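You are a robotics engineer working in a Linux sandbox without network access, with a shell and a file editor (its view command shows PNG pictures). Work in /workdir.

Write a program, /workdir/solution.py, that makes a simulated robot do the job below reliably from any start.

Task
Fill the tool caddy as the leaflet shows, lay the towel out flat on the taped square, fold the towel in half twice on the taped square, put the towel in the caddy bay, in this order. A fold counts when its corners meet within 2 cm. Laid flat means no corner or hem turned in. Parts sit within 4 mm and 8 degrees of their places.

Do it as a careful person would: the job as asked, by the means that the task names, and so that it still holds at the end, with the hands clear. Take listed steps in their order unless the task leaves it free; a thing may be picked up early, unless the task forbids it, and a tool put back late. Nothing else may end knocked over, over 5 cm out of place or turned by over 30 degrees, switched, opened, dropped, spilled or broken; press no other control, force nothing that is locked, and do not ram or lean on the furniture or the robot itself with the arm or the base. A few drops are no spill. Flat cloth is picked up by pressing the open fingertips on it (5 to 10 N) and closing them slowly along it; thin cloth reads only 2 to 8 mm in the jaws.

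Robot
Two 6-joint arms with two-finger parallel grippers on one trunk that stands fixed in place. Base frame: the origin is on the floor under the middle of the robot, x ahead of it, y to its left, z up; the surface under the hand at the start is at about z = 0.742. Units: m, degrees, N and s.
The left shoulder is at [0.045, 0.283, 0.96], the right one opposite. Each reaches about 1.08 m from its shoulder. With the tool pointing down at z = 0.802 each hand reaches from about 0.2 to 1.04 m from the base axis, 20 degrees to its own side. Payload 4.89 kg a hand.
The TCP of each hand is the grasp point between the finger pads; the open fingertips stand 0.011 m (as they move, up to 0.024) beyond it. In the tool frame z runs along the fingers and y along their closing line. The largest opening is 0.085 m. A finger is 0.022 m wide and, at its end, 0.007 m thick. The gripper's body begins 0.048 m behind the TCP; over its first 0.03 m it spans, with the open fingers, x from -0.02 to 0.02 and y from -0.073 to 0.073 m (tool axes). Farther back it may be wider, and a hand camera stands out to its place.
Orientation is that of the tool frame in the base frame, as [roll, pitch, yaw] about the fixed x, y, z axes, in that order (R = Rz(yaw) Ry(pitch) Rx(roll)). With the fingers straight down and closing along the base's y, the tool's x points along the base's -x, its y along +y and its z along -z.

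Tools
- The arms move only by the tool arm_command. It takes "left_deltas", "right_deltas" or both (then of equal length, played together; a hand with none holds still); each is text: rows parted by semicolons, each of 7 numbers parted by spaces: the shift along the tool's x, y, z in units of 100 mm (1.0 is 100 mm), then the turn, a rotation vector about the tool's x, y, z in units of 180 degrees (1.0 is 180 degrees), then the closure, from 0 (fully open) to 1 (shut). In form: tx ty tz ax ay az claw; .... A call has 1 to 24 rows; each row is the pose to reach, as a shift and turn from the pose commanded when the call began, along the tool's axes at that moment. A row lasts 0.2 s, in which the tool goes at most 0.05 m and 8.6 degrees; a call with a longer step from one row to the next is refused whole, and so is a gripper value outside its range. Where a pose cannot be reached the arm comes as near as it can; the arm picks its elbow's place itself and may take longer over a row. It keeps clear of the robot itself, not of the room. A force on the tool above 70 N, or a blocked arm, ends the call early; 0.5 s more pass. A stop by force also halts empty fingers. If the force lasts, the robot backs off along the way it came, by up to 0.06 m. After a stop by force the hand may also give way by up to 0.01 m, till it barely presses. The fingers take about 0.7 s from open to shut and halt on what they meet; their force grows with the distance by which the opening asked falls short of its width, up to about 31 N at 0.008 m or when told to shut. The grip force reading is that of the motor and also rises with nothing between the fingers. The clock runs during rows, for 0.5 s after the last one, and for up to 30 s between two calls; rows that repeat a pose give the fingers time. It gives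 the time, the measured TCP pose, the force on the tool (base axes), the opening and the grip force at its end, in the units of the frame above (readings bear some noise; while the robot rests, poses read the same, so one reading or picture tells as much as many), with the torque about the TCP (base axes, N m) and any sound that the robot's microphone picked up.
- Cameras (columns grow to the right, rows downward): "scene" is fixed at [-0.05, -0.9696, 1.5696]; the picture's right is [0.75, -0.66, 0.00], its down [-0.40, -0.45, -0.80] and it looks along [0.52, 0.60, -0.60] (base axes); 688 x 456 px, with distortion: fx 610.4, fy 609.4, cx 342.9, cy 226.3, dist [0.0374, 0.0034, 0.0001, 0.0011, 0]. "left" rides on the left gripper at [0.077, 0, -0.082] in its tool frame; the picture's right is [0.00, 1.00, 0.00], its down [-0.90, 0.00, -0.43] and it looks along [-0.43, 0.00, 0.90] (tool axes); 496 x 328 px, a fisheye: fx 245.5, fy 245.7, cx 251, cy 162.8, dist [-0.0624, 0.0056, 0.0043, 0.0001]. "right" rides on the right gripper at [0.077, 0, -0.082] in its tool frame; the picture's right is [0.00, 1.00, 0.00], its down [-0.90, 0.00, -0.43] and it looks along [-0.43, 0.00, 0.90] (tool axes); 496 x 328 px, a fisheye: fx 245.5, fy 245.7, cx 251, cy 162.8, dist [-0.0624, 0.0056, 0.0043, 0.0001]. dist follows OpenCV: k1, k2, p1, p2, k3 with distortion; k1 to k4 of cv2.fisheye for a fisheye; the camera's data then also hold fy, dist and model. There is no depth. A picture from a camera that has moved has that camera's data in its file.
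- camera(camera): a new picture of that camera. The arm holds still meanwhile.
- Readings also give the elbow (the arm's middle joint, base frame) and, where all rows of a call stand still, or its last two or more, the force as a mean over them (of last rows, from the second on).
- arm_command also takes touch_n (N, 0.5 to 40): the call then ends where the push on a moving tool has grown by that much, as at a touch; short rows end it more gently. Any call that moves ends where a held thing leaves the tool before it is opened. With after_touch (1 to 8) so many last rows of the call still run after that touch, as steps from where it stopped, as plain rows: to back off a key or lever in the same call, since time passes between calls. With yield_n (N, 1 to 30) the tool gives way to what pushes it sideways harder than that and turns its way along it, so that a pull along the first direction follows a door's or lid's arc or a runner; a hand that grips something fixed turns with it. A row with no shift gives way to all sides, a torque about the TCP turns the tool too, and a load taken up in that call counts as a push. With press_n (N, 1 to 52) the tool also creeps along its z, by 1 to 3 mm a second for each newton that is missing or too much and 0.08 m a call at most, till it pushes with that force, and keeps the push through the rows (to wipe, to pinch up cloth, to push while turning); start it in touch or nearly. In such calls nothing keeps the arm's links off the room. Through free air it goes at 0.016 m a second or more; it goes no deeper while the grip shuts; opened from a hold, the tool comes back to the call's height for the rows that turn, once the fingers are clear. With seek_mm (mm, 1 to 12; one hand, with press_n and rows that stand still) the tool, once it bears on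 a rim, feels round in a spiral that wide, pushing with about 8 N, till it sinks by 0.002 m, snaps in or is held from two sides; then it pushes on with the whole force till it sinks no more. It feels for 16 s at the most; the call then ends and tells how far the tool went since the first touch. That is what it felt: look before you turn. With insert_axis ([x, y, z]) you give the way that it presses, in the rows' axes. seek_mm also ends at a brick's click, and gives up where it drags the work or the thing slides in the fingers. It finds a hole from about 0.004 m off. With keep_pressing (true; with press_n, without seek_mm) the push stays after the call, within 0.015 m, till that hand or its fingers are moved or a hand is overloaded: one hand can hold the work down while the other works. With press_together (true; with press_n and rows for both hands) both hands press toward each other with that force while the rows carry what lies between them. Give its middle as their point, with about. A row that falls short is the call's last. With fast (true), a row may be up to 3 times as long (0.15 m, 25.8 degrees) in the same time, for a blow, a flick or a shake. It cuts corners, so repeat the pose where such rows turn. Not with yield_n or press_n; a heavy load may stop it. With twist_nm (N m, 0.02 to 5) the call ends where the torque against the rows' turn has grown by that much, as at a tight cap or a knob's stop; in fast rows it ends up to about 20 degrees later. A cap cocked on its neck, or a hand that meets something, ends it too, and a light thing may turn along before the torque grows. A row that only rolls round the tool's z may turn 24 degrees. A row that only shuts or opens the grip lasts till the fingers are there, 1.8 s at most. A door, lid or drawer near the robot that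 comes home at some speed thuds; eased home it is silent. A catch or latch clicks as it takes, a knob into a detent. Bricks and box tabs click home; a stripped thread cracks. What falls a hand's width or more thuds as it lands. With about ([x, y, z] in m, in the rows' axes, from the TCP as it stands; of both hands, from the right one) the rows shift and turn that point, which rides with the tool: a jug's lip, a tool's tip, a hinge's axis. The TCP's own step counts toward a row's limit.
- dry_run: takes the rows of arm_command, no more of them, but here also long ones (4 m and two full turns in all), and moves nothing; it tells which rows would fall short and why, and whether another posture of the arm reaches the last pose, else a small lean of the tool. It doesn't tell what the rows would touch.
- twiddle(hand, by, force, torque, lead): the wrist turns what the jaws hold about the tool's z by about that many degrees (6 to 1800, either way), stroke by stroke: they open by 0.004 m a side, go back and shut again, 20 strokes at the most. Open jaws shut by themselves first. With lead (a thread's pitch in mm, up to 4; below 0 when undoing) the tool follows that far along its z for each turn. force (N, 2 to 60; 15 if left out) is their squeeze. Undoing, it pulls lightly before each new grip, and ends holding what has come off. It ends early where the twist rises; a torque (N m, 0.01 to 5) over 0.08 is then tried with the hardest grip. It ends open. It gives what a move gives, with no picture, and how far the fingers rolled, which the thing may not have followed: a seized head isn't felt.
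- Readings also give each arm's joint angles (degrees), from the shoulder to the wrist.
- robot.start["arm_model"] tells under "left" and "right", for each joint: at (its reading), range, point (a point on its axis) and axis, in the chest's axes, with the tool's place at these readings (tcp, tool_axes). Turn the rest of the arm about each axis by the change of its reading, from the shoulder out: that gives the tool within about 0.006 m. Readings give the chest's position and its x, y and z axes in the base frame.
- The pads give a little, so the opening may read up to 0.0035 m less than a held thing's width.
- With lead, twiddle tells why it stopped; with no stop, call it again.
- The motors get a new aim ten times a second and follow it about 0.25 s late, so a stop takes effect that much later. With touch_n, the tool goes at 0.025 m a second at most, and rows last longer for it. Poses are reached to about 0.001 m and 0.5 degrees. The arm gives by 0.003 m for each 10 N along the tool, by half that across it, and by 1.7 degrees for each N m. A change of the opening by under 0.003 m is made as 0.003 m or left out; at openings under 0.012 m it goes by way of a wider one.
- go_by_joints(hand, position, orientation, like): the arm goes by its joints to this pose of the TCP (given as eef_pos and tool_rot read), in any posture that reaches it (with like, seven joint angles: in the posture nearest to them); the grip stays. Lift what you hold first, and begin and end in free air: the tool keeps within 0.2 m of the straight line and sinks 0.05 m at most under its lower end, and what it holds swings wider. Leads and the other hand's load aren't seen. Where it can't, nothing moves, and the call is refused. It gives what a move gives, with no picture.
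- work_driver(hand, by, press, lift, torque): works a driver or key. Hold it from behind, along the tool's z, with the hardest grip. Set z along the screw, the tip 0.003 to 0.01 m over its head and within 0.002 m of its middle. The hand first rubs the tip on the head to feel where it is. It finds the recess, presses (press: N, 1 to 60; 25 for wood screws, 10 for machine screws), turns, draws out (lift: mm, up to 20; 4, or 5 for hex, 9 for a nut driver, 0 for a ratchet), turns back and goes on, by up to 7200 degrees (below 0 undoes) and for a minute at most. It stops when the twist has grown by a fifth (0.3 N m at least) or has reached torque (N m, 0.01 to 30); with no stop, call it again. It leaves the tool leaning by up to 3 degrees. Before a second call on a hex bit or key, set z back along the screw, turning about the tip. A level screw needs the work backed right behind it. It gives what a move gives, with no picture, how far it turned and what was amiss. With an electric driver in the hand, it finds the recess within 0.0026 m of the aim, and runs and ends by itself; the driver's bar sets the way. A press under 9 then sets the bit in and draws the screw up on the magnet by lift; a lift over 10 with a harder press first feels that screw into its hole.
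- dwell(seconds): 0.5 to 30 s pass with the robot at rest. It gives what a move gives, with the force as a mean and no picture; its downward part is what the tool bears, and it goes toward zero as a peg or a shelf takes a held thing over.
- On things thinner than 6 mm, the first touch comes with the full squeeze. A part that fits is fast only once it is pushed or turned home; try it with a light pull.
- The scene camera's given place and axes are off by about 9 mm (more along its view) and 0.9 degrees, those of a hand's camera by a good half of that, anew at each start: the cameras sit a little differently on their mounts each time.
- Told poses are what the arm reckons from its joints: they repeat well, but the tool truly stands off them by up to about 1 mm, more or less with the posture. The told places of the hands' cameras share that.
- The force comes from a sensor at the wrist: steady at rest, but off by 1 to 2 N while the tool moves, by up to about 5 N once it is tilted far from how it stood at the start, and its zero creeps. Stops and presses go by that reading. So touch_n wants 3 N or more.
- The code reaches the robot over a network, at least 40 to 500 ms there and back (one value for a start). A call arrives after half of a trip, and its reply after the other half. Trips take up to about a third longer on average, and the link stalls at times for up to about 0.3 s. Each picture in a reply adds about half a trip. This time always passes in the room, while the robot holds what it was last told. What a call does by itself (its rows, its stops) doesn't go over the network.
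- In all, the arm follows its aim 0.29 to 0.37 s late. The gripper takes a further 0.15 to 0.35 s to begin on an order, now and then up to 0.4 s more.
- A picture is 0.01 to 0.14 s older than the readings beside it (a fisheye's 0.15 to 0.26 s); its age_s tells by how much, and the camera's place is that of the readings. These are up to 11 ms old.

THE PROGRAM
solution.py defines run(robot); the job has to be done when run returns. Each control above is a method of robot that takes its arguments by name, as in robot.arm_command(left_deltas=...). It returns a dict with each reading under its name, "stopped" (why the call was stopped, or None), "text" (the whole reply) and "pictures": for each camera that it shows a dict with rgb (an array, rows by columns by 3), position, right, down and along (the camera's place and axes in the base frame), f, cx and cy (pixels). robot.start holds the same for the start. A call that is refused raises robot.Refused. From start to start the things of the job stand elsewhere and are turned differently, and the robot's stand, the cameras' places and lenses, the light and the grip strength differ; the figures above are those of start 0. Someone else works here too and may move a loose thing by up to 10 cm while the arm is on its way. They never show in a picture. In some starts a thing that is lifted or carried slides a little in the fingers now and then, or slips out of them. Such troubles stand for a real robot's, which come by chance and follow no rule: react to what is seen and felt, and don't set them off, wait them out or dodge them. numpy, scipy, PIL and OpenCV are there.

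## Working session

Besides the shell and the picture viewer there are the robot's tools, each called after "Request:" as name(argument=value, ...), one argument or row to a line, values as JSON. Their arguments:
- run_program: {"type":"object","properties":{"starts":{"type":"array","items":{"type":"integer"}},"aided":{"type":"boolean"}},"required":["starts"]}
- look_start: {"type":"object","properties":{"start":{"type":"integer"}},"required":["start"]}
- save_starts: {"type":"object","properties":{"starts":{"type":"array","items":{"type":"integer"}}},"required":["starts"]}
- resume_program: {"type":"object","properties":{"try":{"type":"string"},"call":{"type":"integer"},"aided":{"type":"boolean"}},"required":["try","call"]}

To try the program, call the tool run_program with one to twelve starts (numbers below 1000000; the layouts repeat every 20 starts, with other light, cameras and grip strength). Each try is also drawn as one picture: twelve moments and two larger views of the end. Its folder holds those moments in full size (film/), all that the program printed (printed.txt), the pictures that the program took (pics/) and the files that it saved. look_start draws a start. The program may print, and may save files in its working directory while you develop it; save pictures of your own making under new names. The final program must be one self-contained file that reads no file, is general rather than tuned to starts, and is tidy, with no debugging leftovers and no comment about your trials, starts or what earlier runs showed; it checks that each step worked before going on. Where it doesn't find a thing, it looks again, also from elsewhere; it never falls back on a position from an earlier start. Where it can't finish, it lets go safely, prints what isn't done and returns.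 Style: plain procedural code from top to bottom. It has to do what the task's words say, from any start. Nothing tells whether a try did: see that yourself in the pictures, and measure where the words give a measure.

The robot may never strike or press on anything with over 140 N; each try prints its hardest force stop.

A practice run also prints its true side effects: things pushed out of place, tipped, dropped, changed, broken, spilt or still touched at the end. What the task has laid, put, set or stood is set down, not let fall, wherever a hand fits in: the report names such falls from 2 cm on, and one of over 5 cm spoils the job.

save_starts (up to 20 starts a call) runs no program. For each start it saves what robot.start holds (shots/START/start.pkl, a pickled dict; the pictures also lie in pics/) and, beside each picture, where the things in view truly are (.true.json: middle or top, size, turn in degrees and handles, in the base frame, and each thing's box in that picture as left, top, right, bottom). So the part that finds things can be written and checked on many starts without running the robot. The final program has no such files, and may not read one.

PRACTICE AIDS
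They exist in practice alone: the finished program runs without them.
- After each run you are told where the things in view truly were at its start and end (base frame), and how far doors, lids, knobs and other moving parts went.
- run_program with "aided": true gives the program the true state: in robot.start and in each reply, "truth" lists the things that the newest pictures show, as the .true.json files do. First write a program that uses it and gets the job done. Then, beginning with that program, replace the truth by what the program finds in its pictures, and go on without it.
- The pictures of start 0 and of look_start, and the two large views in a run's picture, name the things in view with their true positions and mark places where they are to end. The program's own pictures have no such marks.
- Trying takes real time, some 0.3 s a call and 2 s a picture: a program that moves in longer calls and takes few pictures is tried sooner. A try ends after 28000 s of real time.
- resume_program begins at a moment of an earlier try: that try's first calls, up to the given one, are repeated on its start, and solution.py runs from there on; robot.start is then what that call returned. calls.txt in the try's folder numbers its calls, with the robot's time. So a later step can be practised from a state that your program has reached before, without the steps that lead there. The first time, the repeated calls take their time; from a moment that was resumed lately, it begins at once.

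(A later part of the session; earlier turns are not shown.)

```bash
cd /workdir; cat dev/wrap.py; cat dev/tw.py; cat solution.py
```

```text
"""dev harness: logs calls, saves pictures with truth."""
import sys, pickle, time, builtins, traceback, os, shutil, inspect
sys.path.insert(0,'/workdir')
import numpy as np
import prog as P
D={'n':0,'calls':0,'t0':time.time(),'truth':{},'bot':None}
def log(*a):
    with open('log.txt','a') as f: builtins.print(*a,file=f)
def res(*a):
    with open('res.txt','a') as f: builtins.print(*a,file=f)
    log('##',*a)
SKIP=('move','travel','hop','look','look_from','arm_command','camera','where','f','<lambda>','<module>','wrapped','carry_part')
def where():
    fr=sys._getframe(1)
    while fr and (fr.f_code.co_name in SKIP or fr.f_code.co_filename.endswith('wrap.py')): fr=fr.f_back
    part=fr.f_locals.get('part') if fr else None
    return (fr.f_code.co_name if fr else '?')+('-'+part.name if hasattr(part,'name') else '')
def short(v):
    if isinstance(v,np.ndarray): return str(np.round(v,4).tolist()).replace(' ','') if v.size<13 else 'arr%s'%(v.shape,)
    if isinstance(v,(tuple,list)): return '('+','.join(short(x) for x in v[:8])+')'
    if isinstance(v,(float,np.floating)): return '%.4f'%v
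    if isinstance(v,dict): return v.get('name') or '{'+','.join('%s:%s'%(k,short(x)) for k,x in v.items())+'}'
    if hasattr(v,'__dict__'): return 'ns'
    return str(v)[:60]
class Proxy:
    def __init__(s,robot): s.r=robot; s.start=robot.start; s.Refused=robot.Refused; s.note(robot.start)
    def note(s,r):
        for t in r.get('truth') or []: D['truth'][t['name']]=t
    def arm_command(s,**kw):
        r=s.r.arm_command(**kw); D['calls']+=1
        hs=[h for h in P.HANDS if h+'_deltas' in kw]
        extra=[l[:170] for l in r['text'].split('\n') if l and not l.startswith(('clock','left_','right_','chest','left joints','right joints'))]
        log('%3d %6.1f %4.0f %-18s'%(D['calls'],r['clock'],time.time()-D['t0'],where()),' | '.join('%s %s F%s gap %.4f g%.0f'%(h[0],r[h+'_eef_pos'],r[h+'_ft_force'],r[h+'_finger_gap'],r[h+'_grasp_force']) for h in hs).replace(', ',','),{k:v for k,v in kw.items() if 'deltas' not in k} or '',extra or '')
        return r
    def dwell(s,**kw): D['calls']+=1; return s.r.dwell(**kw)
    def dry_run(s,**kw): D['calls']+=1; return s.r.dry_run(**kw)
    def go_by_joints(s,**kw): D['calls']+=1; return s.r.go_by_joints(**kw)
    def camera(s,camera):
        r=s.r.camera(camera=camera); D['calls']+=1; D['n']+=1; s.note(r); bot=D['bot']; tag=D.pop('tag',None) or where()
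        d=dict(pic=r['pictures'][camera],truth=r.get('truth'),r={k:v for k,v in bot.reading.items() if k not in('pictures','truth','arm_model')},tag=tag,cam=camera)
        if camera in bot.gain: d.update(gain=bot.gain[camera],mount=bot.mount[camera])
        pickle.dump(d,open('p%03d_%s_%s.pkl'%(D['n'],camera,tag),'wb'))
        log('%3d   pic %d %s %s'%(D['calls'],D['n'],camera,tag))
        return r
def watch(*names):
    for name in names:
        def make(fn,name):
            def wrapped(*a,**k):
                v=fn(*a,**k); log('      %s(%s) -> %s'%(name,','.join(x.name for x in a if hasattr(x,'name')),short(v))); return v
            return wrapped
        setattr(P,name,make(getattr(P,name),name))
def begin(robot):
    shutil.copy('/workdir/prog.py','prog_used.py')
    D['bot']=bot=P.start(Proxy(robot)); return bot
def truth(name): return D['truth'].get(name)
def guarded(fn,*a):
    try: fn(*a); return True
    except Exception as e:
        log(traceback.format_exc()); res('FAILED',repr(e)[:200]); return False
def ticket(tag):
    for k in range(100):
        try: os.close(os.open(f'/tmp/ticket_{tag}_{k}',os.O_CREAT|os.O_EXCL)); return k
        except FileExistsError: pass
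"""towel experiments on top of prog"""
import sys; sys.path.insert(0,'/workdir/dev')
from wrap import *
from prog import *
Rot=Rotation
def tips(hand,point,turn,opening,limit=0.805):
    """waypoint: lowest fingertip at point's height, the middle between the tips over point"""
    for angle in range(0,46,2):
        t=min((turn*Rot.from_euler('y',s*angle,degrees=True) for s in (1,-1)),key=lambda t:arm_stretch(hand,point-0.022*t.apply(Z),t))
        if arm_stretch(hand,point-0.022*t.apply(Z),t)<limit: break
    low=0.011*abs(t.apply(X)[2])+(opening/2+0.007)*abs(t.apply(Y)[2])
    return point-finger_length(opening)*t.apply(Z)+low*Z,t,opening
def tipnow(bot,h):
    p,R=pose(bot,h); return p+0.024*R.apply(Z)
def tilted(u,angle,yaw):
    """fingers tipped toward u by angle"""
    return Rot.from_rotvec(np.cross(u,Z)*angle,degrees=True)*down(yaw)
def pinch(bot,G,bite,op,roll=0,z0=TABLE,F=7,stay=0.5):
    """G: hand -> (edge point, inward, yaw)"""
    S={h:(level(c+u*(bite-op/2),z0),tilted(u,roll,y),u) for h,(c,u,y) in G.items()}
    W={}
    for h,(p,R,u) in S.items():
        here,held=pose(bot,h); top=max(0.89 if h=='right' and np.linalg.norm((here-p)[:2])>0.08 else 0.82,0)
        W[h]=[(level(here,max(here[2],top+0.02)),leaned(h,level(here,max(here[2],top+0.02)),held,0.81)),tips(h,level(p,top),R,op),tips(h,p+0.05*Z,R,op)]
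    travel(bot,W)
    move(bot,{h:[tips(h,p+z*Z,R,op,0.80) for z in (0.03,0.012,0.004,0.0005)] for h,(p,R,u) in S.items()})
    move(bot,{h:[()] for h in S},rows=3,press_n=F)
    move(bot,{h:[(pose(bot,h)[0]+u*op*stay,None,0.0)] for h,(p,R,u) in S.items()},rows=max(3,int(op/0.007)),hold=3,press_n=F)
    for k in range(3):
        if min(bot.reading[h+'_grasp_force'] for h in S)>17: break
        move(bot,{h:[()] for h in S},rows=2,press_n=F)
    return {h:gap(bot,h) for h in S}
def corners(): return np.array(truth('towel')['own_corners'])
def rel(i,j): K=corners(); return '%d-%d:%s'%(i,j,str(np.round((K[i]-K[j])*1000).astype(int).tolist()).replace(' ',''))
def spread():
    K=corners(); return int(1000*max(np.linalg.norm(a-b) for a in K for b in K))
def state():
    t=truth('towel'); C=corners(); d=lambda i,j:int(1000*np.linalg.norm(C[i]-C[j]))
    return '01:%d 12:%d 23:%d 03:%d z%s open %.2f top %d'%(d(0,1),d(1,2),d(2,3),d(0,3),str(np.round((C[:,2]-TABLE)*1000).astype(int).tolist()).replace(' ',''),t['lies_open'],1000*(t['top_z']-TABLE))
def park_right(bot):
    p=np.array([0.40,bot.square[1]-0.58,1.02]); here,held=pose(bot,'right')
    if np.linalg.norm(here-p)>0.03:
        hop(bot,'right',p,down(45),OPEN,0.92)
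def view(bot,tag,c,hh,yaw=0):
    if pose(bot,'left')[0][2]<0.85: travel(bot,{'left':[(level(pose(bot,'left')[0],0.9),)]})
    park_right(bot); D['tag']=tag
    return look_from(bot,'left',level(c,TABLE+hh),yaw,-12,OPEN)
def release_stroke(bot,U,Y0,h0,bite,pat,z0=TABLE,op=0.055):
    P0={h:level(tipnow(bot,h),z0) for h in U}
    at=lambda h,d,z,g:tips(h,P0[h]+U[h]*(d+g/2)+Z*z,down(Y0[h]),g,0.81)
    move(bot,{h:[(None,None,0.015)] for h in U})
    W={h:[at(h,-0.005,h0,op),at(h,bite,h0,op)] for h in U}
    if pat:
        for h in U: W[h]+=[at(h,bite,h0+0.012,op),at(h,bite/2+0.003,h0+0.012,op),at(h,bite/2+0.003,0.002,op)]
    move(bot,W,step=0.008)
    if pat: move(bot,{h:[()] for h in U},rows=4,press_n=pat)
def lay(bot,A,uA,B,uB,mid,bite=0.037,st=0.006,pat=5):
    """A: left hand's corner, B: right hand's"""
    y2=nearest(bearing(uA)-90,0,180); y3=nearest(bearing(uB)-90,40,180)
    g=pinch(bot,{'left':(A,uA,y2),'right':(B,uB,y3)},bite,bite+0.02)
    a,b=pose(bot,'left')[0],pose(bot,'right')[0]
    Y0={'left':y2+nearest(-135-bearing(uA),0),'right':y3+nearest(135-bearing(uB),0)}
    m=np.array([mid[0]-0.13,mid[1],TABLE+0.38])
    def both(m,w): return dict(left=(m+Y*w/2,down(Y0['left'])),right=(m-Y*w/2,leaned('right',m-Y*w/2,down(Y0['right']),0.808)))
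    def path(ms,w): return {h:[both(m,w)[h] for m in ms] for h in HANDS}
    E=both(m,0.21)
    move(bot,dict(left=[(a+0.08*Z,),E['left']],right=[(b+0.08*Z,leaned('right',b+0.08*Z,down(y3))),E['right']]),step=0.04,hold=1)
    g=(gap(bot,'left'),gap(bot,'right'))
    move(bot,path([m],0.31),step=0.005,touch_n=3.5)
    w=np.linalg.norm(pose(bot,'left')[0]-pose(bot,'right')[0])-0.012
    xe=mid[0]+0.175-bite*0.7
    move(bot,path([m-X*0.04,m+X*0.02-Z*0.06,np.array([xe-0.03,m[1],TABLE+0.07]),np.array([xe,m[1],TABLE+0.045])],w),step=0.03)
    release_stroke(bot,{'left':heading(45),'right':heading(-45)},Y0,st,bite,pat)
    return g,round(w,3)
def arc(bot,G,ends,height,tilt,h,slack={}):
    W={}
    for hand,(c,u,yaw) in G.items():
        g=level(tipnow(bot,hand),TABLE); W[hand]=[]
        for f in np.linspace(0,1,9)[1:]:
            q=(1-np.cos(np.pi*f))/4+f/2
            W[hand].append(tips(hand,g+(level(ends[hand],TABLE+h)-g)*q+(Z*height+slack.get(hand,0))*np.sin(np.pi*f),tilted(-u,tilt*q,yaw),0.0))
    return move(bot,W,step=0.025)
def release_slide(bot,G,tilt,h,bite,op=0.012,mode='out',pat=0,z0=TABLE):
    P0={hand:level(tipnow(bot,hand),TABLE+h) for hand in G}; ct=np.cos(np.radians(tilt))
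    at=lambda hand,d,z:tips(hand,P0[hand]+G[hand][1]*(d-op/2*ct)+Z*z,tilted(-G[hand][1],tilt,G[hand][2]),op,0.81)
    move(bot,{hand:[at(hand,0,0)] for hand in G},rows=3,hold=2)
    if mode=='out': move(bot,{hand:[at(hand,bite+0.022,0.001),at(hand,bite+0.03,0.03)] for hand in G},step=0.008)
    else: move(bot,{hand:[at(hand,0.045*np.sin(np.radians(tilt)),0.045*ct)] for hand in G},step=0.008)
    if pat:
        at=lambda hand,z:tips(hand,level(P0[hand]+G[hand][1]*(bite-0.008),z0+z),down(G[hand][2]),0.0,0.81)
        move(bot,{hand:[at(hand,0.04),at(hand,0.02),at(hand,0.008),at(hand,0.003)] for hand in G},step=0.02)
        move(bot,{hand:[()] for hand in G},rows=3,press_n=pat)
def up(bot,hands,dz=0.06):
    travel(bot,{h:[(pose(bot,h)[0]+dz*Z,leaned(h,pose(bot,h)[0]+dz*Z,pose(bot,h)[1],0.812))] for h in hands})
def grab(bot,G,bite,roll,z0=TABLE,extra=0.014):
    T=dict(G)
    for k in range(3):
        g=pinch(bot,T,bite+0.004*k,bite+0.004*k+extra,roll,z0)
        T={h:T[h] for h in T if g[h]<0.0007}
        if not T: break
        res('   missed',list(T),bite)
        move(bot,{h:[(pose(bot,h)[0]+0.04*Z,None,0.03)] for h in T})
    return [gap(bot,h) for h in G]
def side(bot,tag,target,yaw,hand='left',pitch=35):
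    D['tag']='side-'+tag; turn=down(yaw,pitch); eye=level(target-0.15*heading(yaw),0.825)
    hop(bot,hand,eye-turn.apply(CAMERA),turn,OPEN,0.83); look(bot,hand); D.setdefault('targets',[]).append(np.array(target).tolist()); pickle.dump(D['targets'],open('targets.pkl','wb'))
def resume(robot,square=(0.65,0.31,0)):
    bot=begin(robot); bot.square=np.array(square,float)
    for h in HANDS: bot.opening[h]=0.0 if gap(bot,h)<0.009 else min(OPEN,gap(bot,h))
    return bot
def drape(bot,E,u,L,R,end_h=0.02,drag=0.015,step=0.025,z0=TABLE):
    """E: hand -> final fingertip xy; cloth of free length L hangs below; laid down moving along u"""
    W={h:[tips(h,level(E[h]-u*(L*(1-f)+drag*(1-f))+u*(0 if f else 0.0),z0+end_h+(L-end_h+0.004)*(1-f)),R[h],0.0) for f in np.linspace(0,1,5)] for h in E}
    return move(bot,W,step=step)
def rels(b=0): return ' '.join(rel(i,b) for i in range(4) if i!=b)+' top %d SPREAD %d'%(1000*(truth('towel')['top_z']-TABLE),spread())
def peek(bot,tag='peek'): D['tag']=tag; look(bot,'left')
def quad(bot,pic,z=0.002,caddy=None,region=None):
    o=towel_outline(pic,region or ((*bot.square[:2],0),(0.48,0.48)),TABLE+z,caddy); K=fit_sides(o); return K
def tcaddy():
    t=truth('tool caddy'); a=t['yaw']+90; return np.r_[(np.array(t['centre'])+0.115*heading(a))[:2],a]
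def lay2(bot,A,uA,B,uB,mid,bite=0.037,roll=0):
    y2=nearest(bearing(uA)-90,0,180); y3=nearest(bearing(uB)-90,40,180)
    T={'left':(A,uA,y2),'right':(B,uB,y3)}
    for k in range(3):
        g=pinch(bot,T,bite,bite+0.02,roll+3*k); T={h:T[h] for h in T if g[h]<0.0012}
        if not T: break
        res('   missed',list(T)); move(bot,{h:[(pose(bot,h)[0]+0.04*Z,None,0.03)] for h in T})
    a,b=pose(bot,'left')[0],pose(bot,'right')[0]
    Y0={'left':y2+nearest(-135-bearing(uA),0),'right':y3+nearest(135-bearing(uB),0)}
    m=np.array([mid[0]-0.13,mid[1],TABLE+0.38])
    def both(m,w): return dict(left=(m+Y*w/2,down(Y0['left'])),right=(m-Y*w/2,leaned('right',m-Y*w/2,down(Y0['right']),0.808)))
    def path(ms,w): return {h:[both(m,w)[h] for m in ms] for h in HANDS}
    E=both(m,0.22)
    if not move(bot,dict(left=[(a+0.08*Z,),E['left']],right=[(b+0.08*Z,leaned('right',b+0.08*Z,down(y3))),E['right']]),step=0.04,hold=1): raise Unfinished('lift')
    g=(gap(bot,'left'),gap(bot,'right'))
    move(bot,path([m],0.31),step=0.005,touch_n=3.5)
    w=np.linalg.norm(pose(bot,'left')[0]-pose(bot,'right')[0])-0.012
    xe=mid[0]+0.175-bite*0.7
    move(bot,path([m-X*0.04,m+X*0.02-Z*0.06,np.array([xe-0.03,m[1],TABLE+0.07]),np.array([xe,m[1],TABLE+0.045])],w),step=0.03)
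    release_stroke(bot,{'left':heading(45),'right':heading(-45)},Y0,0.006,bite,0)
    return g,round(w,3)
def hangfold(bot,M,u,Y0,op,L,E,drag,spread_=0.0,end_h=0.012,z0=0.001,need=0.0012,tag='1',b=None):
    """M: hand -> pinch point; u: drape direction; E: hand -> last fingertip place"""
    T={h:(M[h],u,Y0[h]) for h in M}; R={h:down(Y0[h]) for h in M}
    g=pinch(bot,T,op/2,op,0,TABLE+z0,stay=0)
    c=np.mean([E[h] for h in E],axis=0); out={h:unit(E[h]-c)*spread_/2 if len(E)>1 else 0*X for h in E}
    top=L+0.045; back=L-end_h+drag+0.04
    ok=move(bot,{h:[tips(h,level(M[h],TABLE+0.06),R[h],0.0),tips(h,level(M[h]+out[h],TABLE+top),R[h],0.0),tips(h,level(E[h]+out[h]-u*back,TABLE+top),R[h],0.0)] for h in M},step=0.025,hold=4)
    peek(bot,'hang'+tag); res('  hang',[g[h] for h in g],ok,[bot.reading[h+'_ft_force'][1] for h in M],rel(2,1)+rel(3,0) if b is None else rels(b))
    ok=move(bot,{h:[tips(h,level(E[h]+out[h]-u*drag,TABLE+end_h+0.01),R[h],0.0),tips(h,level(E[h],TABLE+end_h),R[h],0.0)] for h in M},step=0.02)
    move(bot,{h:[(None,None,0.014),(pose(bot,h)[0]+u*0.035,None,0.05)] for h in M},rows=4,hold=1)
    return ok
import sys; sys.path.insert(0,'/workdir/dev')
from tw import *
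# roll0 | fold1: dir inset op drag spread | fold2: at op drag | carry: bite roll lift
PAR=[(0, 1,0.04,0.05,0.02,0.000, 0.080,0.05,0.02, 0.020,4,0.06),
     (0, 1,0.04,0.05,0.04,0.004, 0.080,0.06,0.04, 0.020,4,0.20),
     (0,-1,0.04,0.05,0.02,0.000, 0.065,0.05,0.02, 0.028,4,0.06),
     (0,-1,0.04,0.05,0.04,0.004, 0.065,0.06,0.04, 0.028,4,0.20),
     (3, 1,0.06,0.05,0.02,0.000, 0.050,0.05,0.02, 0.020,8,0.06),
     (3, 1,0.06,0.045,0.04,0.002, 0.080,0.045,0.04, 0.020,8,0.20),
     (3,-1,0.06,0.05,0.02,0.000, 0.095,0.05,0.02, 0.014,8,0.06),
     (3,-1,0.06,0.06,0.04,0.002, 0.080,0.07,0.04, 0.014,8,0.20),
     (3, 1,0.025,0.05,0.02,0.000, 0.065,0.05,0.00, 0.028,8,0.06),
     (3,-1,0.025,0.05,0.04,0.002, 0.050,0.06,0.04, 0.035,6,0.06),
     (0,-1,0.04,0.05,0.00,0.000, 0.080,0.05,0.06, 0.020,0,0.06),
     (0, 1,0.04,0.05,0.06,0.000, 0.095,0.06,0.02, 0.024,12,0.06)]
def job(bot):
    k=ticket('h'); Q=PAR[k]; res(k,Q)
    roll0,dr,inset,op1,drag1,spread1,at2,op2,drag2,bite3,roll3,lift3=Q
    hop(bot,'right',np.array([0.40,-0.40,1.05]),down(45))
    calibrate_left(bot); sq=level(bot.square,TABLE); cd=tcaddy(); bay=truth('caddy bay')
    c=np.array(truth('towel')['centre']); view(bot,'heap',c,0.33,0); C=corners(); mid=sq+[-0.015,0.0,0]
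    g=lay2(bot,C[2],heading(bearing(c-C[2])+12),C[3],heading(bearing(c-C[3])+10),mid,0.037,roll0)
    up(bot,HANDS); K=quad(bot,view(bot,'flat',mid+0.01*X,0.45,0),0.001,cd); res('lay',g,state())
    if truth('towel')['lies_open']<0.93: return
    ex=unit(K[1]-K[0]+K[2]-K[3]); ey=np.cross(Z,ex); a0=bearing(ex)
    M={'left':K[3]+ex*0.177-ey*inset,'right':K[0]+ex*0.177+ey*inset}
    hangfold(bot,M,ex*dr,{'left':a0-90,'right':a0+90},op1,0.155,{h:M[h]+ex*(dr*0.06+0.03) for h in M},drag1,spread1)
    up(bot,HANDS); K=quad(bot,view(bot,'fold1',mid+0.03*X,0.32),0.002,cd); res(' f1',rel(2,1),rel(3,0),state()[-6:])
    A,B=(K[0],K[3]) if dr>0 else (K[1],K[2]); ey=unit(B-A); ex=np.cross(ey,Z); a0=bearing(ex); m=(A+B)/2+ex*dr*at2
    hangfold(bot,{'left':m},-ey,{'left':a0},op2,0.125,{'left':m-ey*0.04},drag2,z0=0.002,tag='2',b=1)
    up(bot,['left']); K=quad(bot,view(bot,'fold2',m-ey*0.02,0.26),0.012,cd); res(' f2',rels(1))
    e=(K[0]+K[1])/2; ex=unit(K[1]-K[0]); u=np.cross(Z,ex); a0=bearing(ex)
    g=pinch(bot,{'left':(e-u*0.002,u,a0)},bite3,bite3+0.025,roll3); p=level(tipnow(bot,'left'),TABLE); by=bay['yaw']+90; R=down(by); v=heading(by-90)
    end=np.array(bay['top'])+v*0.06; tp=lambda q,z:tips('left',level(q,TABLE+z),R,0.0)
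    if lift3<0.1: way=[tp(p+v*0.03,0.03),tp(end-v*0.23,lift3),tp(end-v*0.06,lift3),tp(end,0.02)]
    else: way=[tp(p-v*0.04,0.08),tp(p-v*0.08,lift3),tp(end-v*0.15,lift3),tp(end-v*0.15,0.15),tp(end-v*0.02,0.03),tp(end,0.02)]
    move(bot,{'left':way[:2]},step=0.02); peek(bot,'lift'); res('  lift',g['left'],gap(bot,'left'),rels(1))
    move(bot,{'left':way[2:]},step=0.02)
    move(bot,{'left':[(None,None,0.016),(pose(bot,'left')[0]+v*0.02,None,0.03)]},rows=4,hold=1)
    up(bot,['left']); D['tag']='bay'; look_from(bot,'left',np.array(bay['top'])+0.3*Z,0,-12,OPEN); res(' bay',rels(1))
def run(robot):
    guarded(job,begin(robot))
```

```bash
cd /workdir; sed -n 195,380p prog.py
```

```text
def remounted(pic, error):
    """The picture with its camera shifted (error[:3]) and turned (error[3:], radians) in its own axes."""
    position, axes = pic.told
    return SimpleNamespace(**{**vars(pic), "position": position + error[:3] @ axes,
                              "axes": Rotation.from_rotvec(error[3:]).as_matrix().T @ axes})


def white_balance(rgb):
    """The gains that give the green table top its known colour."""
    pixels = rgb.reshape(-1, 3)
    pixels = pixels[(pixels[:, 1] > 35) & (pixels[:, 1] > pixels[:, 2]) & (pixels[:, 1] < 240)]
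    greenness = np.log(pixels[:, 1] / (pixels[:, 0] + 1))
    return TABLE_COLOUR / np.median(pixels[greenness > np.percentile(greenness, 92) - 0.08], axis=0)


def ramp(v, low, high):
    return np.clip((v - low) / (high - low), 0, 1)


def describe(raw, error, gain, tcp, turn, opening):
    """A hand camera's picture as maps of its colours, and of where the fingers leave the view free."""
    told = np.array(raw["position"]), np.array([raw["right"], raw["down"], raw["along"]])
    pic = remounted(SimpleNamespace(told=told, dist=list(raw["dist"]), centre=np.array([raw["cx"], raw["cy"]]),
                                    focal=np.array([raw["f"], raw["fy"]])), error)
    pic.rgb = (raw["rgb"] * gain).astype(np.float32)
    red, green, blue = np.log(cv2.GaussianBlur(pic.rgb, (0, 0), 0.7) + 0.03).transpose(2, 0, 1)
    pic.light = pic.rgb.mean(axis=2)
    lit = ramp(pic.light, 0.15, 0.25)
    pic.blue = ramp(blue - green, 0.15, 0.35) * ramp(pic.light, 0.05, 0.12)
    pic.green = ramp(green - red, 0.10, 0.20) * ramp(blue - green, 0.15, 0.0) * lit
    pic.yellow = ramp(green - blue, 0.35, 0.7) * lit
    pic.brass = cv2.dilate(ramp(green - blue, 0.25, 0.4) * (1 - pic.green) * lit, np.ones((7, 7)))
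    pic.red = ramp(red - green, 0.3, 0.6) * (1 - pic.yellow) * lit
    pic.white = ramp(pic.light, 0.35, 0.55) * (1 - pic.green) * (1 - pic.blue) * (1 - pic.yellow) * (1 - pic.red)

    free = cv2.morphologyEx((raw["rgb"].max(axis=2) > 12).astype(np.uint8), cv2.MORPH_CLOSE, np.ones((41, 41)))
    free = cv2.erode(free, np.ones((7, 7)), borderValue=0)
    for side in (-1, 1):
        for x, ys, zs in ((0.012, (-0.002, 0.014), (-0.03, finger_length(opening))),
                          (0.020, (-0.009, 0.034), (-0.07, finger_length(opening) - 0.040))):
            box = [[a, side * (opening / 2 + b), c] for a in (-x, 0, x) for b in ys for c in zs]
            cv2.fillConvexPoly(free, cv2.convexHull(project(pic, tcp + turn.apply(box)).astype(np.int32)), 0)
    pic.free = free.astype(np.float32)
    return pic


def look(bot, hand):
    raw = bot.robot.camera(camera=hand)["pictures"][hand]
    if hand not in bot.gain:
        bot.gain[hand] = white_balance(raw["rgb"].astype(float))
    return describe(raw, bot.mount[hand], bot.gain[hand], *pose(bot, hand), gap(bot, hand))


def look_from(bot, hand, eye, yaw, pitch=0.0, opening=None):
    """Takes the camera to the point eye and takes a picture."""
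    turn = down(yaw, pitch)
    turn = leaned(hand, eye - turn.apply(CAMERA), turn)
    hop(bot, hand, eye - turn.apply(CAMERA), turn, opening)
    return look(bot, hand)


def grid(place, size, cell, z):
    """Points on a level rectangle about a place; the first index runs along its x."""
    xs, ys = (cell * np.arange(-int(s / 2 / cell), int(s / 2 / cell) + 1) for s in size)
    x, y = np.meshgrid(xs, ys, indexing="ij")
    return level(place, z) + x[..., None] * heading(place[2]) + y[..., None] * heading(place[2] + 90)


def within(points, middle, size):
    return (abs(points[..., 0] - middle[0]) < size[0] / 2) & (abs(points[..., 1] - middle[1]) < size[1] / 2)


def match(pic, pattern, around, span, yaws, z, cell):
    """The place within span of around where a pattern fits best, and its score (1 at best).

    pattern(points) gives (colour, region, weight) triples for points in the thing's own frame.
    """
    extent = 0.0
    probe = grid((0, 0, 0), (1.0, 1.0), 0.01, 0.0)
    for _, region, _ in pattern(probe):
        extent = max(extent, 2 * np.linalg.norm(probe[region], axis=1).max() + 0.02)
    ground = grid((*around[:2], 0), (2 * span + extent,) * 2, cell, z)
    free = sample(pic, pic.free, ground).astype(np.float32)
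    maps = {colour: sample(pic, getattr(pic, colour), ground).astype(np.float32) * free for colour, _, _ in pattern(probe)}
    best = (-np.inf, None)
    for yaw in yaws:
        own, score = grid((0, 0, -yaw), (extent, extent), cell, 0.0), 0.0
        for colour, region, weight in pattern(own):
            kernel = (region / region.sum()).astype(np.float32)
            seen = cv2.matchTemplate(free, kernel, cv2.TM_CCORR)
            score += weight * 1.1 * cv2.matchTemplate(maps[colour], kernel, cv2.TM_CCORR) / (seen + 0.1)
        i, j = np.unravel_index(score.argmax(), score.shape)
        if score[i, j] > best[0]:
            best = (score[i, j], np.array([*ground[i + len(own) // 2, j + len(own) // 2, :2], yaw]))
    return best[1], best[0]


def circle(radius, z, count=48):
    normals = np.array([heading(a) for a in np.arange(count) * 360 / count])
    return normals * radius + z * Z, normals


def rectangle(size, z, spacing=0.004, corner=0.01):
    points, normals = [], []
    for axis, other in ((0, 1), (1, 0)):
        along = np.arange(corner - size[other] / 2, size[other] / 2 - corner, spacing)
        for side in (-1, 1):
            normal = side * np.eye(3)[axis]
            points += [normal * size[axis] / 2 + t * np.eye(3)[other] + z * Z for t in along]
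            normals += [normal] * len(along)
    return np.array(points), np.array(normals)


def fit_outline(pic, image, outline, place, reaches):
    """Snaps an outline (points, normals) onto the edges where the image rises along the normals.

    Gives the place, how far the outline had to swell, the edge points seen and which of them agree.
    """
    place, swell = np.array(place, float), 0.0
    for reach in reaches:
        normals = placed((0, 0, place[2]), outline[1])
        points = placed(place, outline[0]) + swell * normals
        steps = np.linspace(-reach, reach, 41)
        lines = points[:, None] + steps[:, None] * normals[:, None]
        pixel = np.linalg.norm(points.mean(axis=0) - pic.position) / pic.focal[0]
        rise = gaussian_filter1d(sample(pic, image, lines), 0.6 * pixel * 20 / reach, axis=1, order=1, mode="nearest")
        offsets, strength = steps[rise.argmax(axis=1)], np.maximum(rise.max(axis=1), 0)
        strength *= sample(pic, pic.free, lines).min(axis=1) > 0.5
        weight = np.sqrt(np.minimum(strength / (np.percentile(strength, 70) + 1e-9), 1.0))
        basis = np.c_[normals[:, :2], np.cross(points - level(place, 0), normals)[:, 2], np.ones(len(points))]
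        change = least_squares(lambda v: np.r_[weight * (basis @ v - offsets) / (0.5 * pixel), v / [0.01, 0.01, 0.1, 0.002]],
                               np.zeros(4), loss="cauchy", x_scale=0.001).x
        place += [change[0], change[1], np.degrees(change[2])]
        swell += change[3]
    agree = (abs(basis @ change - offsets) < pixel) & (weight > 0.35)
    return SimpleNamespace(place=place, swell=swell, seen=points + offsets[:, None] * normals, agree=agree)


def fit_mount(sightings, place):
    """How the camera sits on its mount, from edges of one thing seen in several pictures.

    Each sighting is (picture, points seen, the same points and their normals in the thing's frame).
    """
    rays = [(seen - pic.position) @ pic.axes.T for pic, seen, _, _ in sightings]

    def misfit(v):
        errors = [v[:6] / [0.003, 0.003, 0.006, 0.006, 0.006, 0.006]]
        for ray, (pic, _, points, normals) in zip(rays, sightings):
            pic = remounted(pic, v[:6])
            direction = ray @ pic.axes
            hits = pic.position + direction * ((points[:, 2] - pic.position[2]) / direction[:, 2])[:, None]
            off = np.sum((hits - placed(v[6:], points)) * placed((0, 0, v[8]), normals), axis=1)
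            errors.append(off * pic.focal[0] / np.linalg.norm(ray, axis=1))
        return np.concatenate(errors)

    fit = least_squares(misfit, np.r_[np.zeros(6), place], loss="soft_l1", f_scale=0.7, x_scale="jac")
    return fit.x[:6], fit.x[6:], np.median(abs(fit.fun[6:]))


# ---------------------------------------------------------------- the caddy and the tray

def caddy_pattern(points):
    block, bay = within(points, (0, 0), BLOCK_SIZE), within(points, (BAY_MIDDLE, 0), BAY_SIZE)
    by_block = within(points, (0, 0), np.add(BLOCK_SIZE, 0.03)) & ~block
    around = within(points, (CADDY_MIDDLE, 0), np.add(CADDY_SIZE, 0.03)) & ~within(points, (CADDY_MIDDLE, 0), CADDY_SIZE)
    taken = within(points, (0, 0), (0.024, 0.23)) | within(points, (0, 0.058), (0.056, 0.128))
    return [("blue", block & ~taken, 0.5), ("blue", by_block, -0.5), ("white", bay, 0.2), ("green", block | bay, -1.0),
            ("green", around, 0.3)]


def tray_pattern(points):
    tray = within(points, (0, 0), TRAY_SIZE)
    around = within(points, (0, 0), np.add(TRAY_SIZE, 0.03)) & ~tray
    return [("white", tray, 0.5), ("green", tray, -1.0), ("green", around, 0.5), ("white", around, -0.3)]


def find_caddy(pic, known=None):
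    """The caddy's place, close to where it is known to have been or else anywhere on the table; or None."""
    if known is None:
        known = match(pic, caddy_pattern, (0.58, -0.2), 0.33, range(-180, 180, 6), BLOCK_TOP, 0.005)[0]
    place, score = match(pic, caddy_pattern, known, 0.04, known[2] + np.arange(-6, 6.1), BLOCK_TOP, 0.002)
    return place if score > 0.55 and abs(place - known)[:2].max() < 0.035 else None


def find_hole(pic, caddy, part):
    """The middle of the part's hole, or None where it is filled or hidden."""
```

```bash
cd /workdir; bash dev/res.sh 024; cat dev/show2.py dev/off.py dev/both.sh dev/sides.py dev/jaws.py dev/ed.py; ls runs/024_start69
```

```text
[71] 0 (0, 1, 0.04, 0.05, 0.02, 0.0, 0.08, 0.05, 0.02, 0.02, 4, 0.06)
lay ((0.0015, 0.0024), np.float64(0.259)) 01:290 12:349 23:290 03:344 z[1,1,1,2] open 0.98 top 14
  hang [0.002, 0.0055] True [-0.2, -0.1] 2-1:[26,5,5]3-0:[3,3,10]
 f1 2-1:[13,5,0] 3-0:[8,4,-4] top 15
  hang [0.0035] True [-0.3] 0-1:[23,-34,-2] 2-1:[-9,38,-31] 3-1:[2,-209,-31] top 182 SPREAD 247
 f2 0-1:[22,-16,1] 2-1:[6,91,0] 3-1:[24,-171,2] top 44 SPREAD 262
  lift 0.0029 0.0029 0-1:[13,-29,0] 2-1:[33,79,-2] 3-1:[-30,-129,72] top 86 SPREAD 229
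 bay 0-1:[15,-12,-7] 2-1:[0,71,-5] 3-1:[39,-169,-7] top 45 SPREAD 243
[65] 1 (0, 1, 0.04, 0.05, 0.04, 0.004, 0.08, 0.06, 0.04, 0.02, 4, 0.2)
   missed ['right']
lay ((0.0015, 0.0015), np.float64(0.268)) 01:290 12:337 23:246 03:298 z[2,1,6,10] open 0.88 top 26
[70] 2 (0, -1, 0.04, 0.05, 0.02, 0.0, 0.065, 0.05, 0.02, 0.028, 4, 0.06)
lay ((0.002, 0.0024), np.float64(0.27)) 01:290 12:352 23:291 03:348 z[1,4,6,2] open 1.00 top 11
  hang [0.002, 0.0056] True [0.1, 0.5] 2-1:[21,12,4]3-0:[9,-5,9]
 f1 2-1:[7,7,0] 3-0:[25,0,-1] top 25
  hang [0.0056] True [-0.2] 0-1:[-6,-6,-5] 2-1:[6,10,4] 3-1:[-9,-11,1] top 178 SPREAD 25
 f2 0-1:[-4,0,-2] 2-1:[16,-21,-2] 3-1:[9,-31,0] top 30 SPREAD 33
  lift 0.0027 0.0027 0-1:[-2,1,-2] 2-1:[14,-27,-1] 3-1:[6,-26,-1] top 77 SPREAD 32
FAILED Unfinished('an arm was stopped on its way')
[68] 3 (0, -1, 0.04, 0.05, 0.04, 0.004, 0.065, 0.06, 0.04, 0.028, 4, 0.2)
lay ((0.0024, 0.0016), np.float64(0.268)) 01:291 12:351 23:290 03:344 z[2,1,9,1] open 1.00 top 10
  hang [0.0019, 0.0079] False [-0.9, 1.1] 2-1:[253,16,6]3-0:[310,15,-1]
 f1 2-1:[286,25,8] 3-0:[297,25,-1] top 23
  hang [0.0019] True [-0.6] 0-1:[167,-179,1] 2-1:[229,34,49] 3-1:[222,22,46] top 193 SPREAD 244
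 f2 0-1:[156,-200,2] 2-1:[249,-63,9] 3-1:[235,-62,10] top 39 SPREAD 257
  lift 0.0032 0.0032 0-1:[112,14,198] 2-1:[156,41,72] 3-1:[163,10,73] top 219 SPREAD 227
 bay 0-1:[72,-233,-6] 2-1:[168,-102,-9] 3-1:[134,-90,-16] top 45 SPREAD 243
[85] 4 (3, 1, 0.06, 0.05, 0.02, 0.0, 0.05, 0.05, 0.02, 0.02, 8, 0.06)
lay ((0.0021, 0.0015), np.float64(0.281)) 01:294 12:347 23:289 03:356 z[1,1,1,1] open 0.99 top 8
  hang [0.0081, 0.0084] False [-0.1, 0.3] 2-1:[317,14,0]3-0:[320,14,0]
 f1 2-1:[317,14,0] 3-0:[320,14,0] top 24
  hang [0.0021] True [-0.3] 0-1:[-7,-9,-2] 2-1:[207,16,-24] 3-1:[75,-180,-24] top 180 SPREAD 236
 f2 0-1:[-9,-5,-1] 2-1:[212,53,-1] 3-1:[89,-151,-1] top 47 SPREAD 238
  lift 0.0069 0.0024 0-1:[-10,1,-2] 2-1:[199,-57,-2] 3-1:[0,-175,-1] top 68 SPREAD 231
 bay 0-1:[-10,3,-5] 2-1:[162,-12,14] 3-1:[69,39,18] top 47 SPREAD 173
[61] 5 (3, 1, 0.06, 0.045, 0.04, 0.002, 0.08, 0.045, 0.04, 0.02, 8, 0.2)
lay ((0.0019, 0.0024), np.float64(0.26)) 01:291 12:350 23:285 03:339 z[3,1,5,1] open 0.99 top 15
  hang [0.0019, 0.0019] True [-0.2, 0.9] 2-1:[31,23,8]3-0:[7,17,-23]
 f1 2-1:[19,27,2] 3-0:[-15,27,11] top 16
  hang [0.0036] True [-0.5] 0-1:[-3,-63,-39] 2-1:[11,-38,-53] 3-1:[-2,-55,-25] top 189 SPREAD 74
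 f2 0-1:[21,-16,-12] 2-1:[25,37,-10] 3-1:[17,8,-8] top 35 SPREAD 53
  lift 0.0065 0.0024 0-1:[21,-35,3] 2-1:[9,0,-30] 3-1:[11,-24,-2] top 208 SPREAD 49
 bay 0-1:[10,-63,-6] 2-1:[7,25,1] 3-1:[7,-29,-6] top 36 SPREAD 88
[89] 6 (3, -1, 0.06, 0.05, 0.02, 0.0, 0.095, 0.05, 0.02, 0.014, 8, 0.06)
lay ((0.0015, 0.0019), np.float64(0.262)) 01:293 12:349 23:289 03:348 z[3,1,1,2] open 0.99 top 10
  hang [0.0019, 0.0019] True [-1.4, 1.3] 2-1:[-1,51,1]3-0:[12,-9,8]
 f1 2-1:[8,64,0] 3-0:[10,-19,0] top 27
  hang [0.0093] True [0.0] 0-1:[8,-40,-49] 2-1:[-38,30,-71] 3-1:[-8,-38,-67] top 188 SPREAD 86
 f2 0-1:[-6,40,0] 2-1:[-46,62,3] 3-1:[-11,38,-2] top 36 SPREAD 77
  lift 0.0028 0.0025 0-1:[2,43,-2] 2-1:[-4,62,-3] 3-1:[-4,42,-3] top 67 SPREAD 62
 bay 0-1:[-8,39,0] 2-1:[9,60,-1] 3-1:[-5,36,0] top 33 SPREAD 60
[81] 7 (3, -1, 0.06, 0.06, 0.04, 0.002, 0.08, 0.07, 0.04, 0.014, 8, 0.2)
lay ((0.0021, 0.0023), np.float64(0.258)) 01:292 12:350 23:285 03:342 z[1,1,3,1] open 0.98 top 14
  hang [0.0028, 0.0113] False [-7.2, 6.2] 2-1:[7,16,4]3-0:[23,-3,-1]
 f1 2-1:[31,17,0] 3-0:[69,22,0] top 32
  hang [0.0069] True [-0.1] 0-1:[13,-46,-38] 2-1:[1,24,14] 3-1:[32,-17,-7] top 192 SPREAD 88
 f2 0-1:[-11,40,-3] 2-1:[21,-17,0] 3-1:[31,-25,5] top 40 SPREAD 77
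  lift 0.0023 0.0023 0-1:[-37,58,0] 2-1:[27,-63,71] 3-1:[-13,-91,49] top 209 SPREAD 158
 bay 0-1:[-52,34,-9] 2-1:[84,-109,-5] 3-1:[61,-144,-4] top 56 SPREAD 210
[88] 8 (3, 1, 0.025, 0.05, 0.02, 0.0, 0.065, 0.05, 0.0, 0.028, 8, 0.06)
   missed ['left']
   missed ['left']
   missed ['left']
lay ((0.03, 0.0024), np.float64(0.297)) 01:159 12:167 23:172 03:322 z[3,2,2,6] open 0.31 top 29
[90] 9 (3, -1, 0.025, 0.05, 0.04, 0.002, 0.05, 0.06, 0.04, 0.035, 6, 0.06)
   missed ['left']
   missed ['left']
   missed ['left']
FAILED TypeError("'NoneType' object is not subscriptable")
[91] 10 (0, -1, 0.04, 0.05, 0.0, 0.0, 0.08, 0.05, 0.06, 0.02, 0, 0.06)
lay ((0.002, 0.0024), np.float64(0.259)) 01:292 12:348 23:290 03:346 z[1,1,1,2] open 0.98 top 12
  hang [0.006, 0.0044] True [0.3, -0.2] 2-1:[11,6,5]3-0:[14,4,9]
 f1 2-1:[14,6,0] 3-0:[34,9,0] top 17
  hang [0.0112] True [-0.7] 0-1:[-171,-193,0] 2-1:[-55,6,26] 3-1:[-52,-26,43] top 180 SPREAD 257
 f2 0-1:[-145,-222,0] 2-1:[-40,-57,2] 3-1:[-33,-73,2] top 45 SPREAD 265
  lift 0.0028 0.002 0-1:[-165,-199,-5] 2-1:[-52,-110,-5] 3-1:[-54,-123,-5] top 67 SPREAD 258
 bay 0-1:[-103,-52,0] 2-1:[-29,-116,7] 3-1:[-32,-115,5] top 42 SPREAD 119
[69] 11 (0, 1, 0.04, 0.05, 0.06, 0.0, 0.095, 0.06, 0.02, 0.024, 12, 0.06)
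lay ((0.0015, 0.002), np.float64(0.268)) 01:294 12:348 23:291 03:349 z[3,1,1,1] open 0.99 top 10
  hang [0.002, 0.0048] True [0.8, 0.8] 2-1:[21,7,5]3-0:[5,3,8]
 f1 2-1:[16,5,2] 3-0:[9,3,-4] top 16
  hang [0.0048] True [-0.3] 0-1:[-25,-46,-3] 2-1:[6,-24,-3] 3-1:[-12,-43,-1] top 194 SPREAD 52
 f2 0-1:[6,-4,-5] 2-1:[9,2,-2] 3-1:[15,0,-4] top 31 SPREAD 15
  lift 0.0068 0.002 0-1:[4,-2,-4] 2-1:[8,2,0] 3-1:[14,-1,-3] top 69 SPREAD 14
 bay 0-1:[7,6,-5] 2-1:[12,13,1] 3-1:[18,11,-4] top 31 SPREAD 21
import sys; sys.path.insert(0,'/workdir/dev')
from off import *
import re
# show2.py half cols px runglob:tag[:index] ...
half=float(sys.argv[1]); cols=int(sys.argv[2]); px=int(sys.argv[3]); ims=[]
for a in sys.argv[4:]:
    run,tag,*ix=a.split(':')
    for dr in sorted(glob.glob('/workdir/runs/'+run),key=lambda s:int(s.split('start')[1])):
        ds=load(dr.split('/')[-1],tag)
        if ix and ds: ds=[ds[int(ix[0])]]
        for d in ds:
            p=desc(d); t=T(d,'towel') if d['truth'] else None
            c=t['centre'] if t else p.position
            g=P.grid((c[0],c[1],180),(2*half,2*half),2*half/px,P.TABLE+0.003)
            im=(np.stack([P.sample(p,p.rgb[...,k],g) for k in (2,1,0)],-1)*210).clip(0,255).astype(np.uint8).copy()
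            for i,q in enumerate(np.array(t['own_corners']) if t else []):
                q=p.position+(q-p.position)*(P.TABLE+0.003-p.position[2])/(q[2]-p.position[2])
                uv=(int((half-(q[1]-c[1]))*px/2/half),int((half-(q[0]-c[0]))*px/2/half)); cv2.circle(im,uv,2,(255,0,0),-1); cv2.putText(im,str(i),(uv[0]+3,uv[1]+12),0,0.4,(255,0,0),1)
            cv2.putText(im,dr.split('start')[1]+' '+tag,(3,12),0,0.45,(0,0,0),1); ims.append(im)
import os
if os.path.exists('/workdir/v/a.png'): os.remove('/workdir/v/a.png')
mont(ims,'/workdir/v/a.png',cols,1)
import sys; sys.path.insert(0,'/workdir'); sys.path.insert(0,'/workdir/dev')
import prog as P, numpy as np, cv2, time, glob, pickle
from vis0 import load,T,N,top,virt
from mont import mont
from scipy.spatial.transform import Rotation as Rot
def desc(d,mount=None,gain=None):
    h=d['cam']; r=d['r']
    if gain is None: gain=d.get('gain'); gain=P.white_balance(d['pic']['rgb'].astype(float)) if gain is None else gain
    if mount is None: mount=d.get('mount',np.zeros(6))
    return P.describe(d['pic'],mount,gain,np.array(r[h+'_eef_pos']),Rot.from_euler('xyz',r[h+'_tool_rot'],degrees=True),r[h+'_finger_gap'])
def true_caddy(d):
    t=T(d,'tool caddy'); a=t['yaw']+90; return np.r_[(np.array(t['centre'])+0.115*P.heading(a))[:2],a]
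def true_tray(d):
    t=T(d,'white drying tray'); return np.r_[t['centre'][:2],t['yaw']+90]
def err(a,b): return None if a is None else '[%.1f %.1f %.1f]'%(1000*(a[0]-b[0]),1000*(a[1]-b[1]),P.nearest(a[2]-b[2],0) if len(a)>2 and len(b)>2 else 0)
def classes(p):
    im=p.white[...,None]*[220,220,220]+p.blue[...,None]*[255,0,0]+p.green[...,None]*[0,160,0]+p.yellow[...,None]*[0,255,255]+p.red[...,None]*[0,0,255]
    return (im.clip(0,255)*(0.4+0.6*p.free[...,None])).astype(np.uint8)
def shown(p): return ((p.rgb[...,::-1]*200).clip(0,255)*(0.5+0.5*p.free[...,None])+(1-p.free[...,None])*[60,0,60]).clip(0,255).astype(np.uint8)
# both.sh half tag runs...
half=$1; tag=$2; shift; shift
python3 dev/sides.py 0.06 "$@"; cp v/a.png v/b.png; a=""; for r in "$@"; do a="$a ${r}_*:$tag"; done
set -f; python3 dev/show2.py $half 4 300 $a; set +f
python3 -c "
import cv2,numpy as np
a=cv2.imread('v/a.png');b=cv2.imread('v/b.png');cv2.imwrite('v/a.png',np.vstack([a[:,:1200],b[:,:1200]]))"
import sys,os; sys.path.insert(0,'/workdir/dev')
from off import *
ims=[]; half=float(sys.argv[1])
for run in sys.argv[2:]:
  for dr in sorted(glob.glob('/workdir/runs/'+run+'_*')):
    tg=pickle.load(open(dr+'/targets.pkl','rb'))
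    for d,t in zip(load(dr.split('/')[-1],'side-*'),tg):
        im=virt(d['pic'],np.array(t)+[0,0,0.006],half,300)[60:240].copy(); cv2.putText(im,run+' '+d['tag'][5:],(3,14),0,0.5,(255,0,0),1); ims.append(im)
if os.path.exists('/workdir/v/a.png'): os.remove('/workdir/v/a.png')
mont(ims,'/workdir/v/a.png',4,1)
import sys,glob,pickle,re; sys.path.insert(0,'/workdir/dev')
from mont import mont
import cv2
ims=[]
for a in sys.argv[1:]:
  run,pat=a.split(':')
  for f in sorted(glob.glob(f'/workdir/runs/{run}/p*_left_*.pkl')):
    d=pickle.load(open(f,'rb'))
    if not re.fullmatch(pat,d['tag']): continue
    im=d['pic']['rgb'][::-1,::-1,::-1][70:230,145:345].copy(); im=cv2.resize(im,None,fx=1.25,fy=1.25,interpolation=cv2.INTER_CUBIC)
    cv2.putText(im,f.split('/')[3].split('start')[1]+' '+d['tag'],(3,194),0,0.5,(255,0,0),1); ims.append(im)
mont(ims,'/workdir/v/a.png',6,1)
"""tiny editing helpers: from ed import *; rep(a,b); between(a,b,new); save()"""
S={'s':open('/workdir/prog.py').read()}
def rep(a,b):
    assert a in S['s'],a
    S['s']=S['s'].replace(a,b)
def between(a,b,new):
    s=S['s']; i=s.index(a); j=s.index(b,i+1) if b else len(s); S['s']=s[:i]+new+s[j:]
def save():
    compile(S['s'],'prog.py','exec'); open('/workdir/prog.py','w').write(S['s'])
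calls.txt
film
film.png
log.txt
p001_left_calibrate_left.pkl
p002_left_calibrate_left.pkl
p003_left_calibrate_left.pkl
p004_left_calibrate_left.pkl
p005_left_calibrate_left.pkl
p006_left_heap.pkl
p007_left_flat.pkl
p008_left_hang1.pkl
p009_left_fold1.pkl
p010_left_hang2.pkl
p011_left_fold2.pkl
p012_left_lift.pkl
p013_left_bay.pkl
pics
printed.txt
prog_used.py
res.txt
solution.py
```

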